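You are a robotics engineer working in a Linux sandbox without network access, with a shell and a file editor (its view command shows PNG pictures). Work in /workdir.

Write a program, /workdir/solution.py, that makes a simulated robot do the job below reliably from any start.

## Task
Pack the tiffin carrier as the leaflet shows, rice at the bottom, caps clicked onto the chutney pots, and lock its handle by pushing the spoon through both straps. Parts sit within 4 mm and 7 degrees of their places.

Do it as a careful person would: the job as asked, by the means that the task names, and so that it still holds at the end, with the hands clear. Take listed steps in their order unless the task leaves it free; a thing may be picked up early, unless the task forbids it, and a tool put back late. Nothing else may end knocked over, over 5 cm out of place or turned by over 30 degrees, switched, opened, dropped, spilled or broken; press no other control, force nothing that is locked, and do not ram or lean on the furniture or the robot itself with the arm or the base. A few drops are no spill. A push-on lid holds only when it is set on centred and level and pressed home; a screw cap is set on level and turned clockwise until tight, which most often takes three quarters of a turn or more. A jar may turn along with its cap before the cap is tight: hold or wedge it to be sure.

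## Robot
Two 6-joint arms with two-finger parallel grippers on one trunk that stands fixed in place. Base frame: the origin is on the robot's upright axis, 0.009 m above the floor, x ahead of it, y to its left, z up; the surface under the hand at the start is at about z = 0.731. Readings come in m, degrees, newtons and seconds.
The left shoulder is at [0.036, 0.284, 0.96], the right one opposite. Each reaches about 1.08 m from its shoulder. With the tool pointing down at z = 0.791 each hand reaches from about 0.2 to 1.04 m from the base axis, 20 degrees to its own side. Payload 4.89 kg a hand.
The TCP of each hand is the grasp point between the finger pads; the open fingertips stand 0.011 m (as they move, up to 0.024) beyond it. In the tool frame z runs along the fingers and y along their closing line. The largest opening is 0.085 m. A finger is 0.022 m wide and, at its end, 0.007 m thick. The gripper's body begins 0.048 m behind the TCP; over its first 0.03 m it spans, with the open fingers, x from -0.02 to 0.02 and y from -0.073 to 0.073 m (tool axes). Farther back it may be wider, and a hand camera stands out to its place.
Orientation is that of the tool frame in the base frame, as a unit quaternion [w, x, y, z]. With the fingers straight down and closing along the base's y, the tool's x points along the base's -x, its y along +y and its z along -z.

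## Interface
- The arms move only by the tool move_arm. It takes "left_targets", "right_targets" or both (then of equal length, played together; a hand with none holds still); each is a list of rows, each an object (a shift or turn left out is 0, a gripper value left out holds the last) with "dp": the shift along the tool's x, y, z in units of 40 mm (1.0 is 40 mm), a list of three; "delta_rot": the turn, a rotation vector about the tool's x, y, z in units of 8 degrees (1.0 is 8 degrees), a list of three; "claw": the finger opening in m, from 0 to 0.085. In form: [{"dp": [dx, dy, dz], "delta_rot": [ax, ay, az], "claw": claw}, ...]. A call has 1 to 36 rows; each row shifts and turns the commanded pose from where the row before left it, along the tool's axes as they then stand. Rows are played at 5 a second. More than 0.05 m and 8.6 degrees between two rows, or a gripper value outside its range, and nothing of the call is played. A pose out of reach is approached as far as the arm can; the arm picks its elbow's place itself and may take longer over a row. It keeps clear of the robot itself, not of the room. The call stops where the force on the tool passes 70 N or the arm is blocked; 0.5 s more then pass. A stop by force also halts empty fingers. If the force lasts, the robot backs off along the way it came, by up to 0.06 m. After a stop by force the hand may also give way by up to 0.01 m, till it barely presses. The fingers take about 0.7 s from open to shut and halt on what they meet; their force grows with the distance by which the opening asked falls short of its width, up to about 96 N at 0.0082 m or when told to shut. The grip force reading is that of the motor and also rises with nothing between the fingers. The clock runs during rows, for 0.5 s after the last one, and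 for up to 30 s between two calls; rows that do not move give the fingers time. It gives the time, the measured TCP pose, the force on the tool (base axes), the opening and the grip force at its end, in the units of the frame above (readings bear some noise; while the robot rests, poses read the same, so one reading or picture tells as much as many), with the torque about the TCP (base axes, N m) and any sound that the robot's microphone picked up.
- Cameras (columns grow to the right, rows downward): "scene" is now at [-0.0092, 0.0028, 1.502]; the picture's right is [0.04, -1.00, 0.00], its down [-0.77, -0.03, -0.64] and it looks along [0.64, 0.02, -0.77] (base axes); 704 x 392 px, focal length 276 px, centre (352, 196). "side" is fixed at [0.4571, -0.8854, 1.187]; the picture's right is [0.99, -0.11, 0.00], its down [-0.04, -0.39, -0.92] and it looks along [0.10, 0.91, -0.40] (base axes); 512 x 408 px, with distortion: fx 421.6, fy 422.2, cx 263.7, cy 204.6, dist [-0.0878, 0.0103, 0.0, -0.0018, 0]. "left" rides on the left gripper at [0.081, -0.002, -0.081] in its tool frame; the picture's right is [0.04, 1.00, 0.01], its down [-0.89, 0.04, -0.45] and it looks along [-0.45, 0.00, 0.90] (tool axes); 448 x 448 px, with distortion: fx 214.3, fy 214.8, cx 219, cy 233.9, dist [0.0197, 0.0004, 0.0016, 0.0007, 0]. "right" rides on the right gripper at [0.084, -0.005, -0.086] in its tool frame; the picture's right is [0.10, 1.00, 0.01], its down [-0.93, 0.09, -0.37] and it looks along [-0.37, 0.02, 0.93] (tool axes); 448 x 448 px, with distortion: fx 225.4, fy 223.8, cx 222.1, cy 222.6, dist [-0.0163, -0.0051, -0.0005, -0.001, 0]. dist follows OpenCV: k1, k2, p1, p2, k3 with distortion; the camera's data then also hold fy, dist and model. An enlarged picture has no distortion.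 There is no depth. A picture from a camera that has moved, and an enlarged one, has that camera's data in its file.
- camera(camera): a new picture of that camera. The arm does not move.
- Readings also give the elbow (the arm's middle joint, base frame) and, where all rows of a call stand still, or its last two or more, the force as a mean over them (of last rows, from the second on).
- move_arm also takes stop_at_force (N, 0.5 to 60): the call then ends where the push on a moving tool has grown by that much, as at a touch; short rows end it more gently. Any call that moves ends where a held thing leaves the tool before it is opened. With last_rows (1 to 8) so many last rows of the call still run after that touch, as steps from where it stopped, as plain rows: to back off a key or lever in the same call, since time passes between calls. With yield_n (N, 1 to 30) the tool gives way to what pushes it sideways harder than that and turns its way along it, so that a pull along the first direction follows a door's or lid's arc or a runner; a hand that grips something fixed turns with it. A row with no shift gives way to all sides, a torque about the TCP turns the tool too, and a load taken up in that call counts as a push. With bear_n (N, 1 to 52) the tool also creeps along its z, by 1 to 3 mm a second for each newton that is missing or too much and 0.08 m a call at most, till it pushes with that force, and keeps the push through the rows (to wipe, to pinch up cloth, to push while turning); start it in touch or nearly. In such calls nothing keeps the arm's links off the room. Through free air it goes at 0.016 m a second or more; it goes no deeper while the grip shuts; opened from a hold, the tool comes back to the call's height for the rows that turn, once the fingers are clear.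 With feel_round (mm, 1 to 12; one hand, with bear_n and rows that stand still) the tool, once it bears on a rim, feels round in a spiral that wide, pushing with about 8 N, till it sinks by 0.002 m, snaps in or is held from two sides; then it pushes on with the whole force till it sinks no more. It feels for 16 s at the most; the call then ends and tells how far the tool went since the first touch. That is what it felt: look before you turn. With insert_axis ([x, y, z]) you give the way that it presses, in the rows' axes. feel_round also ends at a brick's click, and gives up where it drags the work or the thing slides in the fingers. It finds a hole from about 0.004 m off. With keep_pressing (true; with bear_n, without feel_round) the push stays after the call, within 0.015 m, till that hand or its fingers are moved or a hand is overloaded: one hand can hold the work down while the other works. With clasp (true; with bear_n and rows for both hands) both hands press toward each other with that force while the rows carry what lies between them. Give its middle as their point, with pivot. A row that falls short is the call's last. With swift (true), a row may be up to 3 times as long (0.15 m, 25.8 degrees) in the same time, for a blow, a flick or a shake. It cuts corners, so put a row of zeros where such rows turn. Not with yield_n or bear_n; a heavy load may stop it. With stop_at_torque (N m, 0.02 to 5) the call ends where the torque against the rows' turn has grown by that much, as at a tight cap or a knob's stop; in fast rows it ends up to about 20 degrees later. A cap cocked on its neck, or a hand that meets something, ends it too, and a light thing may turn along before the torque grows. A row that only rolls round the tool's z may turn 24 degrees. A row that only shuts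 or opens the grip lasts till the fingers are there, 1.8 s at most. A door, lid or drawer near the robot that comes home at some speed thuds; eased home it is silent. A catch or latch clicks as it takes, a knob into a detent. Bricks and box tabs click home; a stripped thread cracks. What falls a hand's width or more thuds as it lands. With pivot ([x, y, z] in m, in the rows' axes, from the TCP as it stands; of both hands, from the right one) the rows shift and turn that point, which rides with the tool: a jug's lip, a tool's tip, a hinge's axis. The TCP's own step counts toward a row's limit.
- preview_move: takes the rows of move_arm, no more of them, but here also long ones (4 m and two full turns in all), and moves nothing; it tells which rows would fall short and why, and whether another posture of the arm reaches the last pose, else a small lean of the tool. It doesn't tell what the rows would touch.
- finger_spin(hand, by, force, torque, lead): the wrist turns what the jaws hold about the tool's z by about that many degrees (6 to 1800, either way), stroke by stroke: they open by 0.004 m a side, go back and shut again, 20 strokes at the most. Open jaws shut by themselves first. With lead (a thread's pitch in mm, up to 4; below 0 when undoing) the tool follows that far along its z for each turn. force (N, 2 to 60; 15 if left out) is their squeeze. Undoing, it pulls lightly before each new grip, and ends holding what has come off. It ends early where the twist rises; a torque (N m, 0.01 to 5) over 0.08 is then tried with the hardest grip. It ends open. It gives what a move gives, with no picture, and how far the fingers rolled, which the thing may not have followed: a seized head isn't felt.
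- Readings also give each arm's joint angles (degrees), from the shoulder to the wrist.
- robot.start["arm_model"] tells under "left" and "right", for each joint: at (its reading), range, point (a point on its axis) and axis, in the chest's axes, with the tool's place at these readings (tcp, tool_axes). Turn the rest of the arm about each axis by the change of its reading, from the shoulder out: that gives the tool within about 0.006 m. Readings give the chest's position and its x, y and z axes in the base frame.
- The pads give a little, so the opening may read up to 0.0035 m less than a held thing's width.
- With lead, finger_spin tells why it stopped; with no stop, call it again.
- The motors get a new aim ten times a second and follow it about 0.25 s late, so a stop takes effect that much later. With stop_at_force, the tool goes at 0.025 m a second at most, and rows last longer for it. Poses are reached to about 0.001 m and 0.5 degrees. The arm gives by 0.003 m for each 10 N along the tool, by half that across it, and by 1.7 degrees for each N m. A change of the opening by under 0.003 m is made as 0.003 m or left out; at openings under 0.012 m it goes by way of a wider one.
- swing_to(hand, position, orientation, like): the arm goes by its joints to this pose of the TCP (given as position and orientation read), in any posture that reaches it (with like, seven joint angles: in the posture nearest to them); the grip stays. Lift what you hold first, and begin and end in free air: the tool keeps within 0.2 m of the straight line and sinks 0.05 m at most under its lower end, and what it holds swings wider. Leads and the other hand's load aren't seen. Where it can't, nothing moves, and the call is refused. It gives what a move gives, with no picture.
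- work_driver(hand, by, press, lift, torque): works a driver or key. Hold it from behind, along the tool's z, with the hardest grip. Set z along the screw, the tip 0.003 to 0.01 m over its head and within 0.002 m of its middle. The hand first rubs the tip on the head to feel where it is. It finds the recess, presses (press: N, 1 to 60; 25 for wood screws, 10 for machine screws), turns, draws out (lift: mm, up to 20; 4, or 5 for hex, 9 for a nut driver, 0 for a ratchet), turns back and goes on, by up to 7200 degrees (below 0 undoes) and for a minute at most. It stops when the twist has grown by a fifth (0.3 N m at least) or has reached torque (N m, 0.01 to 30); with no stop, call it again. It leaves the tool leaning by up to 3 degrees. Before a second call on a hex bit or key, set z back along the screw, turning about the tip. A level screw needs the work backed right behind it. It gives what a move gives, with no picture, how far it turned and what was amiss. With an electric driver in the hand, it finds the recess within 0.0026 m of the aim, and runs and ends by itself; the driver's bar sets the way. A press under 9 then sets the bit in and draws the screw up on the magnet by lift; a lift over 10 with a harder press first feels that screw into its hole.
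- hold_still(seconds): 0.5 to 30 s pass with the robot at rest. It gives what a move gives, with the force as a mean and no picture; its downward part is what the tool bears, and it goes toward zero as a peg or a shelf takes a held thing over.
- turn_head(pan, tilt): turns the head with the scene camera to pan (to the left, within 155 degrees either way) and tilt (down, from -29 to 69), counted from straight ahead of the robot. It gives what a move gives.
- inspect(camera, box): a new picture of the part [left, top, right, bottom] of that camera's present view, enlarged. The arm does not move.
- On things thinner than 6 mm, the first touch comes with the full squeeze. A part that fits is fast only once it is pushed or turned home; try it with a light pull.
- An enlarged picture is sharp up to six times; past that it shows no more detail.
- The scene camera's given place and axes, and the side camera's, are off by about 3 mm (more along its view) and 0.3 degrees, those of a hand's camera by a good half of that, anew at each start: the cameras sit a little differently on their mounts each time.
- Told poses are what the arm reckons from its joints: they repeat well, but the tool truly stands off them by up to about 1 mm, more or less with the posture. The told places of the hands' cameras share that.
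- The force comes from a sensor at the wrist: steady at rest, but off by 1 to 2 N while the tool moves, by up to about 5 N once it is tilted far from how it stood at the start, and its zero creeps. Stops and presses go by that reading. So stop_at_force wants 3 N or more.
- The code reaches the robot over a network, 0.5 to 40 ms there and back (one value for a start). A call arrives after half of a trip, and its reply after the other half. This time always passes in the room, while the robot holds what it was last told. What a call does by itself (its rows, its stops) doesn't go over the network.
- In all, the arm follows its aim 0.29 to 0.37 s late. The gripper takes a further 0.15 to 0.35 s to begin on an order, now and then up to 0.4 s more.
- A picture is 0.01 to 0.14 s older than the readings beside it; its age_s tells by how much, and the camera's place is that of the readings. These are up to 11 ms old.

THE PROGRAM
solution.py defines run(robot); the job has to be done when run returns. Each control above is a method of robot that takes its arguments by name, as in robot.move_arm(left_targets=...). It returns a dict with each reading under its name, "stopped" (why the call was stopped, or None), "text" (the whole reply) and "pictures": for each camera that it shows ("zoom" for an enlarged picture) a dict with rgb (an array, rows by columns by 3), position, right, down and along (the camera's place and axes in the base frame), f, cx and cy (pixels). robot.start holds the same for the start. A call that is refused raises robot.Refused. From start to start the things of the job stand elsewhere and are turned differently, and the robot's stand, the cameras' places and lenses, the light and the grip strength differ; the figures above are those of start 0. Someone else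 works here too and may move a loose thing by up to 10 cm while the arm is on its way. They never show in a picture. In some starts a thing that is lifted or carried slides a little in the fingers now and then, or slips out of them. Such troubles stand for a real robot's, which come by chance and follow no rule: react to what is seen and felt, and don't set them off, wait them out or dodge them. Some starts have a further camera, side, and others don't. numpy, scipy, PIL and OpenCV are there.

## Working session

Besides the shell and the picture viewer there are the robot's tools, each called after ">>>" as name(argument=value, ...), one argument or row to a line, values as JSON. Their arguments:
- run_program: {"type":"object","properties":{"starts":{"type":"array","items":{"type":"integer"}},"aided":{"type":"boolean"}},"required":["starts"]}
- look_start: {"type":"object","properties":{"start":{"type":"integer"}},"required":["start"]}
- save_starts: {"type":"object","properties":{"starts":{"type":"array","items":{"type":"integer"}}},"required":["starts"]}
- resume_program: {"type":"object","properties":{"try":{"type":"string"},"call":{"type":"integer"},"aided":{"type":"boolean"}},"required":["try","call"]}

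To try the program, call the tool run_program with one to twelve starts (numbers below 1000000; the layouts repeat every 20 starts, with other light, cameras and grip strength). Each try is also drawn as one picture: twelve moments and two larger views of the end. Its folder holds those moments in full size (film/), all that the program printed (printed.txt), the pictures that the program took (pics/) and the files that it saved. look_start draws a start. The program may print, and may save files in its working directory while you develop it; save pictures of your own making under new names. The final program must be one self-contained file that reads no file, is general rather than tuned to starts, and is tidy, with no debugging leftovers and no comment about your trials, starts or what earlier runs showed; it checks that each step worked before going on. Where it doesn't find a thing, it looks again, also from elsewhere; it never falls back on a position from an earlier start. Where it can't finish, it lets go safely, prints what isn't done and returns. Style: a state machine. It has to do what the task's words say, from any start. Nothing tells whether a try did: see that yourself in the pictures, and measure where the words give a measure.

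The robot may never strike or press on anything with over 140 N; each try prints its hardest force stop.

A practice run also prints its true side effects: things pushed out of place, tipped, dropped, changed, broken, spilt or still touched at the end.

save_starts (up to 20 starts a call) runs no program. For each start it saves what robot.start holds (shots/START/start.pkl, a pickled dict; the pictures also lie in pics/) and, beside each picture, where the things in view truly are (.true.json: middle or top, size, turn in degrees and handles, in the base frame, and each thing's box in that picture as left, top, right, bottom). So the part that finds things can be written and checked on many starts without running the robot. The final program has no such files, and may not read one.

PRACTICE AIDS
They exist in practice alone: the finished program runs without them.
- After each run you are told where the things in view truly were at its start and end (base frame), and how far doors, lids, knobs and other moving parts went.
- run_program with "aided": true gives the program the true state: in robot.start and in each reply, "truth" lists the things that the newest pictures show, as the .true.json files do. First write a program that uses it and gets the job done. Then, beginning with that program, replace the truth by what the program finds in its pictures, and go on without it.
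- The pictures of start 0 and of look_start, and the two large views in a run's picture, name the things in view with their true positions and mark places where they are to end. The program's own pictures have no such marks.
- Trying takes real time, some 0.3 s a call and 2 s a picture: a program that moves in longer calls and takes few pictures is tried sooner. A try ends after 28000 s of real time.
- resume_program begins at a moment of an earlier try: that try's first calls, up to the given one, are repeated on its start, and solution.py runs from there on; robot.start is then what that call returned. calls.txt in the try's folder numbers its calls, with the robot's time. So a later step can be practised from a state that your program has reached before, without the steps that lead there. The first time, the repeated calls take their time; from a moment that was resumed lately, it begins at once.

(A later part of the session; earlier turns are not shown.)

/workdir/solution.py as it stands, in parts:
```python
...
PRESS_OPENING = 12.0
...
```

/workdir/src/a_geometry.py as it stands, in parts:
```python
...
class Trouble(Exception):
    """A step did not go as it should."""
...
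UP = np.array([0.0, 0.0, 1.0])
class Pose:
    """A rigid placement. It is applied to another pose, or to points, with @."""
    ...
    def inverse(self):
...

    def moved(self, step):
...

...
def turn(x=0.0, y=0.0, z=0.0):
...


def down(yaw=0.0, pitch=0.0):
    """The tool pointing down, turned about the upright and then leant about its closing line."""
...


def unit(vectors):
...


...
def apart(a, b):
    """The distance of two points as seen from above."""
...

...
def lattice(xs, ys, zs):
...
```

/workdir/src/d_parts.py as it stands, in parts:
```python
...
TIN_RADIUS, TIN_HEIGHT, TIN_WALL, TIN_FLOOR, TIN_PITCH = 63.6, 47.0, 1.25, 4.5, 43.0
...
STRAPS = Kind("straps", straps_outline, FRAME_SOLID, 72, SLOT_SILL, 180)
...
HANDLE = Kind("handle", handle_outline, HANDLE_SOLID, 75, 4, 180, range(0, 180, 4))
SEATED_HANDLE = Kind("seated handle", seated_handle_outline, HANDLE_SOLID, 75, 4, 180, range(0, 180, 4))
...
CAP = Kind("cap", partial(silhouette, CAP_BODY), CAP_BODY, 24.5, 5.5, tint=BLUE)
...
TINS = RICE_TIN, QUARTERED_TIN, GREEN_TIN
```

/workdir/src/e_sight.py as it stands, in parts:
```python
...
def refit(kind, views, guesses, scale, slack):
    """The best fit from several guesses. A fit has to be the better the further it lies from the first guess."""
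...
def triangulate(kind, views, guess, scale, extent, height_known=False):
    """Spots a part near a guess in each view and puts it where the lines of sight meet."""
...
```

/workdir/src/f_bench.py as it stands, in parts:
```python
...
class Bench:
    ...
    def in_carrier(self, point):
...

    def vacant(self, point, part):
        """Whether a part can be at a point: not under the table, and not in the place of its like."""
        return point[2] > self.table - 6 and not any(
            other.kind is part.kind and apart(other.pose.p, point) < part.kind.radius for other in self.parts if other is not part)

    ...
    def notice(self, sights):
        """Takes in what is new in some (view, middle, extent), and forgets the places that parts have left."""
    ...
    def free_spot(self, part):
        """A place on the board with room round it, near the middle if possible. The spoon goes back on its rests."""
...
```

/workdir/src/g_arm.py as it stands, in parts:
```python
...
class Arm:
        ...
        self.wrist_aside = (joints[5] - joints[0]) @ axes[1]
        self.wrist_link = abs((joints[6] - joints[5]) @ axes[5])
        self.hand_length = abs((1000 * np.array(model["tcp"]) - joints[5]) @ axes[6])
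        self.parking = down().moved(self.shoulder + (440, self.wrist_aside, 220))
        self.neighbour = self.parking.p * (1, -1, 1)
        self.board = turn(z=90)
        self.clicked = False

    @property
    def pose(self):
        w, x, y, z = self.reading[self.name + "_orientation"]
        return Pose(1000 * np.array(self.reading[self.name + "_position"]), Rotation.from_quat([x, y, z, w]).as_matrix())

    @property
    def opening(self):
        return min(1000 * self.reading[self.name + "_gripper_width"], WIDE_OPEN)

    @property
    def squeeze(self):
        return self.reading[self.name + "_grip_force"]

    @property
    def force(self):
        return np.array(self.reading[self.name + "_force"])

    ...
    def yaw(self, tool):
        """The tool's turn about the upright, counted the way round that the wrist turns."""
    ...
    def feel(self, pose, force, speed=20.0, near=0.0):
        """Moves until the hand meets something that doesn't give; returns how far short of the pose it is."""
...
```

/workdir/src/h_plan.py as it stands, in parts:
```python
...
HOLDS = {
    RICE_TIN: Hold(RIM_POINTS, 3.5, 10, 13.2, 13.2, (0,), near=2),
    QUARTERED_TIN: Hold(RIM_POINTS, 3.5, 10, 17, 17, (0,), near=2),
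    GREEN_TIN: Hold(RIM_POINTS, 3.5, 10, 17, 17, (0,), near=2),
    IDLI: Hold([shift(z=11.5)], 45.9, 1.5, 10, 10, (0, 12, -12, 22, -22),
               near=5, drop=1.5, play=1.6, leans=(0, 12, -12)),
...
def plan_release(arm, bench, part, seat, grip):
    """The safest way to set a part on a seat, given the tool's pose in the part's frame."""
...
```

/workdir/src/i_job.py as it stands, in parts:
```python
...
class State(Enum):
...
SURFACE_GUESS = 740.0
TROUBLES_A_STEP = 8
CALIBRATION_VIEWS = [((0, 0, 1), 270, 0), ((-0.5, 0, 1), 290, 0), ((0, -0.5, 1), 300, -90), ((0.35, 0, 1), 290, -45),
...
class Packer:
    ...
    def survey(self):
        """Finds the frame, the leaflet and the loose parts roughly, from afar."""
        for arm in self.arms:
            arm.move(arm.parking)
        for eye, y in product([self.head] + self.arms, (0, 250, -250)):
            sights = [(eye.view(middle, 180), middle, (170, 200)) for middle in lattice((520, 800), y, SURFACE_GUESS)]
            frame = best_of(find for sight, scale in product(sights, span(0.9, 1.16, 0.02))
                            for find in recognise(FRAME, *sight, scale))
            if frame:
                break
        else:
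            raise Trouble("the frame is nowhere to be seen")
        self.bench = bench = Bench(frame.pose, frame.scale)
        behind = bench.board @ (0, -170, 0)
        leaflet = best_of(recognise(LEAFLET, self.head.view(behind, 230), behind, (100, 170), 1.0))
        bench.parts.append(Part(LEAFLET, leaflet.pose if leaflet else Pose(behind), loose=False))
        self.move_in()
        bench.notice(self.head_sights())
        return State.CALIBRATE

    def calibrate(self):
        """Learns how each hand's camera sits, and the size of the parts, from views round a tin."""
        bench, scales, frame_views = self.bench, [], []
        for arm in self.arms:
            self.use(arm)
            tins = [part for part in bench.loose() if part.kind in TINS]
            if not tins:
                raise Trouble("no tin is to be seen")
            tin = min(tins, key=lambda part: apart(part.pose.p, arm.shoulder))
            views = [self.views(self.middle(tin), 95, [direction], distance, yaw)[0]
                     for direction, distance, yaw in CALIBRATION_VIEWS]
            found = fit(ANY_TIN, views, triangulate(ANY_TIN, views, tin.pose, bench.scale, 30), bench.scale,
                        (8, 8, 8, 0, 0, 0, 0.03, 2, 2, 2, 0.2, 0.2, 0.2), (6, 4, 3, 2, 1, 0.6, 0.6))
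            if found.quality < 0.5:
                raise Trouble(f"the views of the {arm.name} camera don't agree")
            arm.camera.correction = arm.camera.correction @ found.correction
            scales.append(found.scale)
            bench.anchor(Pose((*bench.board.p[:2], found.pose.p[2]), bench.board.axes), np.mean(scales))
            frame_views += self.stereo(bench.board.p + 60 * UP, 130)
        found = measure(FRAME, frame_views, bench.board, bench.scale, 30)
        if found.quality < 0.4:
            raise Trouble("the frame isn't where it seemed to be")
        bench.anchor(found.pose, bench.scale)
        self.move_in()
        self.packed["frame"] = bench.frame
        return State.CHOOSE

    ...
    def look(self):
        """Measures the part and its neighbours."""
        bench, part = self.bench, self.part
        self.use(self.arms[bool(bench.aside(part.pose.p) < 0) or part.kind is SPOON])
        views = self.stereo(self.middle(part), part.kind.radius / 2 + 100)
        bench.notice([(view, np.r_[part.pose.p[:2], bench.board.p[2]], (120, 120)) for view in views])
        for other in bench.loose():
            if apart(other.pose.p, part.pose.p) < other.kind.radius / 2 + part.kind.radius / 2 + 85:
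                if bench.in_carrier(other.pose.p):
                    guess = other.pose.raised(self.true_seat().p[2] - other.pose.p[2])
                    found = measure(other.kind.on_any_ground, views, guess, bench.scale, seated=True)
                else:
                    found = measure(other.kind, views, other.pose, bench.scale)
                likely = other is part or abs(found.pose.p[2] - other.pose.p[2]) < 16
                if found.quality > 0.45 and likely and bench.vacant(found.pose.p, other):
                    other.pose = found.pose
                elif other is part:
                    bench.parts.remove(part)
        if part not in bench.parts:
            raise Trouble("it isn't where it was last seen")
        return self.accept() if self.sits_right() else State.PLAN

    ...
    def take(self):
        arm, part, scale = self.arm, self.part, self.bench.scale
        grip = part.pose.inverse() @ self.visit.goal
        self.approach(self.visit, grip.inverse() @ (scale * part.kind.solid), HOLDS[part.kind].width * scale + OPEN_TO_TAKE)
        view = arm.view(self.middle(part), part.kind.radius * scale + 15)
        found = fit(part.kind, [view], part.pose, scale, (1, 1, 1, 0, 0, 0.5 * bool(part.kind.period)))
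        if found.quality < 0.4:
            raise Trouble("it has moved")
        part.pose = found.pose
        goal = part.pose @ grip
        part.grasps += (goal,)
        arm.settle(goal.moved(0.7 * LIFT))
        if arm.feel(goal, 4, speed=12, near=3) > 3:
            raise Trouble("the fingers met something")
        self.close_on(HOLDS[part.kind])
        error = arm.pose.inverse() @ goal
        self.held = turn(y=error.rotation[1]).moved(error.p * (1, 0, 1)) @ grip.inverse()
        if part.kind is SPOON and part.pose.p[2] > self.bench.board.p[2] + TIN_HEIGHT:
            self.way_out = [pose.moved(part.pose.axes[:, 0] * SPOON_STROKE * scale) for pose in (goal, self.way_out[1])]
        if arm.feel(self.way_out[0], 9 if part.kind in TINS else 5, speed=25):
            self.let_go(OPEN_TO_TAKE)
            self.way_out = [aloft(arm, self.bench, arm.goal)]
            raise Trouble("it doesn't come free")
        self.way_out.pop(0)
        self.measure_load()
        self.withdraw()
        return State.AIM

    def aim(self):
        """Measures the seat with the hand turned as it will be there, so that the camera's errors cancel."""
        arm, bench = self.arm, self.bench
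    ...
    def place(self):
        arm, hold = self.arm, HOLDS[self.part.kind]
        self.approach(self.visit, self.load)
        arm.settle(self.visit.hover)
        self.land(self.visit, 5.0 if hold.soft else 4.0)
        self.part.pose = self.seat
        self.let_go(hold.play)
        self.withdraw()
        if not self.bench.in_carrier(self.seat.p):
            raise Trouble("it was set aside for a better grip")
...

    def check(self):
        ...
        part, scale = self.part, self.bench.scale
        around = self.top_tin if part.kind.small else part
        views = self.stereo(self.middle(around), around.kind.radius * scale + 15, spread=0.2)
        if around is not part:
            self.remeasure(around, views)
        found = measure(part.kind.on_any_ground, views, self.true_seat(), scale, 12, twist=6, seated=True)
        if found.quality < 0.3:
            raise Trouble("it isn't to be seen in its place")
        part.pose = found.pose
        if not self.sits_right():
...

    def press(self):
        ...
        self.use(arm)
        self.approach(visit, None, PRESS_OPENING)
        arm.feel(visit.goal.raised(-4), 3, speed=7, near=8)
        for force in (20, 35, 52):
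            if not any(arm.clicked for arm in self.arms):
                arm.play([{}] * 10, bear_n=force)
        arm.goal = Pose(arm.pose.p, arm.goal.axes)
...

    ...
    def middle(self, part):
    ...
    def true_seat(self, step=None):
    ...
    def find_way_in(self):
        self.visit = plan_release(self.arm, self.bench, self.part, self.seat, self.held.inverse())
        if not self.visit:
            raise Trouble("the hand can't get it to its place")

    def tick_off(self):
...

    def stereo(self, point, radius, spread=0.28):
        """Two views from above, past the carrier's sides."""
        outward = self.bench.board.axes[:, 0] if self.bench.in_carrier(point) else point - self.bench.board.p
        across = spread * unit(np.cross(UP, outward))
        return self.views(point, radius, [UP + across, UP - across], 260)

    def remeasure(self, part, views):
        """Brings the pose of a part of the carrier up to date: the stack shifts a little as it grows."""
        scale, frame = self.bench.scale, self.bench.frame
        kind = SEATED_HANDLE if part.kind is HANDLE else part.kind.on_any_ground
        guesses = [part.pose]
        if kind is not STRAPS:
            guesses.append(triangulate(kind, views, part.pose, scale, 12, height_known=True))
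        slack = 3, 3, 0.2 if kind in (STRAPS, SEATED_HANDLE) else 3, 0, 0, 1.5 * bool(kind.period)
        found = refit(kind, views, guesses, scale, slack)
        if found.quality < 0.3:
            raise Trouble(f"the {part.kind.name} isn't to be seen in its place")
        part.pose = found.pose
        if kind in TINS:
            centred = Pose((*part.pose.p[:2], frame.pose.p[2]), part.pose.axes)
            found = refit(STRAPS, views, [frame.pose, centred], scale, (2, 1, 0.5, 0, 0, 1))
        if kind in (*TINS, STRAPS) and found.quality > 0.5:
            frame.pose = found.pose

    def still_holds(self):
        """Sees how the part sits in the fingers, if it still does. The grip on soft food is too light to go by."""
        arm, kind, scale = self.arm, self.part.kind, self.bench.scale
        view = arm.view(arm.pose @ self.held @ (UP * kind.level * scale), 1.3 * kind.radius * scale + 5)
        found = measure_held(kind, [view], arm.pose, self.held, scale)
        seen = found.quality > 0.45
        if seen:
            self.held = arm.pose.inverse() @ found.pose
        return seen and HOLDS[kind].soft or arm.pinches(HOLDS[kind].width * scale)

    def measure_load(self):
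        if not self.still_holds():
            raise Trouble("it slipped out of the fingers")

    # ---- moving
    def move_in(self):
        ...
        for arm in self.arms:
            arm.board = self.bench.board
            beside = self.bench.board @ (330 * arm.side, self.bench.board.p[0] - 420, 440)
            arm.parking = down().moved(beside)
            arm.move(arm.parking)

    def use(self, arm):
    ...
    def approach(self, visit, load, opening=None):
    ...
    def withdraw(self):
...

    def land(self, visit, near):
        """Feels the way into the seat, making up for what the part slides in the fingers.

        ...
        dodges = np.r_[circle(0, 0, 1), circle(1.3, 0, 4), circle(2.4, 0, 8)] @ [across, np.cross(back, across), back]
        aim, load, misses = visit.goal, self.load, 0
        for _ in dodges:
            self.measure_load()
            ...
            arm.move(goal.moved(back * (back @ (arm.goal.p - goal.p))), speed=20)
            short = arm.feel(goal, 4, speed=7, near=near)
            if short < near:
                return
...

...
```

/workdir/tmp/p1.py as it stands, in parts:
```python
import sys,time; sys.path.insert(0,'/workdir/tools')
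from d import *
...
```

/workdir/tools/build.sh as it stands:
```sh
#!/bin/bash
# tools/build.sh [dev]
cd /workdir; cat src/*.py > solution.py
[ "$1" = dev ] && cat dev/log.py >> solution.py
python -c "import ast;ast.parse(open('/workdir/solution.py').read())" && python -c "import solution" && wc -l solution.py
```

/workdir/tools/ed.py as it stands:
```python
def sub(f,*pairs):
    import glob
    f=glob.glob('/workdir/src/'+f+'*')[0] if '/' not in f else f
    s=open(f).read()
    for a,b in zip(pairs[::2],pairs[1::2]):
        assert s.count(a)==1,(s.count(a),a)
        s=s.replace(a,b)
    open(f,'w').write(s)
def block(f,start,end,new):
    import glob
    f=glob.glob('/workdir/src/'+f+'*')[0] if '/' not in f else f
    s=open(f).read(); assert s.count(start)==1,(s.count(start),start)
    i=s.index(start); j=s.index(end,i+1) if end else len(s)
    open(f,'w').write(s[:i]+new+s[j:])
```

```bash
cd /workdir && cat > tmp/e.py <<'EOF'
import sys; sys.path.insert(0,'/workdir/tools')
from ed import *
sub('i_','TROUBLES_A_STEP = 8','TROUBLES_A_STEP = 12',
'''        views = self.stereo(self.middle(part), part.kind.radius / 2 + 100)
        bench.notice(''','''        if part.kind.small and bench.in_carrier(part.pose.p):
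            self.look_into_carrier()
        views = self.stereo(self.middle(part), part.kind.radius / 2 + 100)
        bench.notice(''',
'''        grip = part.pose.inverse() @ self.visit.goal
''','''        grip = part.pose.inverse() @ self.visit.goal
        part.grasps += (self.visit.goal,)
''',
'''        part.grasps += (goal,)
''','',
'self.land(self.visit, 5.0 if hold.soft else 4.0)','self.land(self.visit, hold)',
'''        around = self.top_tin if part.kind.small else part
        views = self.stereo(self.middle(around), around.kind.radius * scale + 15, spread=0.2)
        if around is not part:
            self.remeasure(around, views)
''','''        views = self.look_into_carrier() if part.kind.small else self.close_ups(part)
''',
'''        if found.quality < 0.3:
            raise Trouble("it isn't to be seen in its place")
''','''        if found.quality < 0.4:
            raise Trouble("it isn't to be seen in its place")
''',
'self.approach(visit, None, PRESS_OPENING)','self.approach(visit, None, 0)',
'''            if not any(arm.clicked for arm in self.arms):
                arm.play''','''            if not self.clicked:
                arm.play''',
'''        self.withdraw()
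        if not any(arm.clicked for arm in self.arms):
            raise Trouble("it didn't click")
        return self.tick_off()
''','''        if not self.clicked:
            raise Trouble("it didn't click")
        self.tick_off()
        self.withdraw()
        self.look_into_carrier()
        return State.CHOOSE
''',
'''    @property
    def top_tin(self):
        return [part for part in self.packed.values() if part.kind in TINS][-1]

    def sits_right(self):
        error = self.true_seat().inverse() @ self.part.pose
''','''    @property
    def clicked(self):
        return any(arm.clicked for arm in self.arms)

    def sits_right(self):
        if self.part.kind is CAP and self.clicked and self.bench.in_carrier(self.part.pose.p):
            return True
        error = self.true_seat().inverse() @ self.part.pose
''',
'''        self.visit = plan_release(self.arm, self.bench, self.part, self.seat, self.held.inverse())
        if not self.visit:
''','''        """Plans the way to the seat, or else to a free spot, from where the part can be gripped anew."""
        self.visit = plan_release(self.arm, self.bench, self.part, self.seat, self.held.inverse())
        if not self.visit:
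            self.seat = self.bench.free_spot(self.part)
            self.visit = plan_release(self.arm, self.bench, self.part, self.seat, self.held.inverse())
        if not self.visit:
''',
'''        for arm in self.arms:
            arm.board = self.bench.board
            beside = self.bench.board @ (330 * arm.side, self.bench.board.p[0] - 420, 440)
            arm.parking = down().moved(beside)
''','''        board = self.bench.board
        for arm in self.arms:
            beside, arm.neighbour = board @ lattice((330 * arm.side, -330 * arm.side), board.p[0] - 420, 440)
            arm.board, arm.parking = board, down().moved(beside)
''',
'''        seen = found.quality > 0.45
        if seen:
            self.held = arm.pose.inverse() @ found.pose
        return seen and HOLDS[kind].soft or''','''        if found.quality > 0.58:
            self.held = arm.pose.inverse() @ found.pose
        return found.quality > 0.45 and HOLDS[kind].soft or''',
'def land(self, visit, near):','def land(self, visit, hold):',
'''        aim, load, misses = visit.goal, self.load, 0
''','''        near = hold.near if self.bench.in_carrier(self.seat.p) else 25
        beyond = 0 if hold.soft else 8 * round(back[2])
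        aim, load, misses = visit.goal, self.load, 0
''',
'''            short = arm.feel(goal, 4, speed=7, near=near)
''','''            short = arm.feel(goal.moved(-beyond * back), 4, speed=7, near=near + beyond) - beyond
            if beyond and not arm.touched:
                raise Trouble("it finds nothing to rest on")
''')
block('i_','    def stereo(self','    def still_holds','''    def stereo(self, point, radius, spread=0.28):
        """Two views from above, past the carrier's sides; after each trouble from somewhat elsewhere."""
        outward = self.bench.board.axes[:, 0] if self.bench.in_carrier(point) else point - self.bench.board.p
        change = (0, 25, -25)[self.troubles % 3]
        across = turn(z=change) @ (spread * unit(np.cross(UP, outward)))
        return self.views(point, radius, [UP + across, UP - across], 260, self.arm.yaw(self.arm.goal) + 2 * change)

    def close_ups(self, part):
        return self.stereo(self.middle(part), part.kind.radius * self.bench.scale + 15, spread=0.2)

    def look_into_carrier(self):
        """Views of the top tin, which is measured anew in them."""
        tin = [part for part in self.packed.values() if part.kind in TINS][-1]
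        views = self.close_ups(tin)
        self.remeasure(tin, views)
        return views

    def remeasure(self, part, views):
        """Brings a part of the carrier, and what lies in it, up to date: the stack shifts a little as it grows."""
        scale, frame = self.bench.scale, self.bench.frame
        kind = SEATED_HANDLE if part.kind is HANDLE else part.kind.on_any_ground
        guesses = [part.pose]
        if kind is not STRAPS:
            guesses.append(triangulate(kind, views, part.pose, scale, 12, height_known=True))
        slack = 3, 3, {STRAPS: 0, SEATED_HANDLE: 0.2}.get(kind, 3), 0, 0, 1.5 * bool(kind.period)
        found = refit(kind, views, guesses, scale, slack)
        if found.quality < 0.3:
            raise Trouble(f"the {part.kind.name} isn't to be seen in its place")
        for content in self.bench.contents(part):
            content.pose = found.pose @ part.pose.inverse() @ content.pose
        part.pose = found.pose
        if kind in TINS:
            centred = Pose((*part.pose.p[:2], frame.pose.p[2]), part.pose.axes)
            found = refit(STRAPS, views, [frame.pose, centred], scale, (2, 1, 0, 0, 0, 1))
        if kind in (*TINS, STRAPS) and found.quality > 0.5:
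            frame.pose = found.pose

''')
sub('f_','''    def vacant(self''','''    def contents(self, tin):
        return [part for part in self.parts if tin.kind in TINS and part.kind.small
                and apart(part.pose.p, tin.pose.p) < TIN_RADIUS and 0 < part.pose.p[2] - tin.pose.p[2] < TIN_PITCH]

    def vacant(self''')
EOF
python tmp/e.py; sed -i 's/PRESS_OPENING/0/g' tmp/p1.py 2>/dev/null; tools/build.sh dev; grep -n "sink\|PRESS_OPENING\|top_tin" src/*.py
```

```text
1778 solution.py
```

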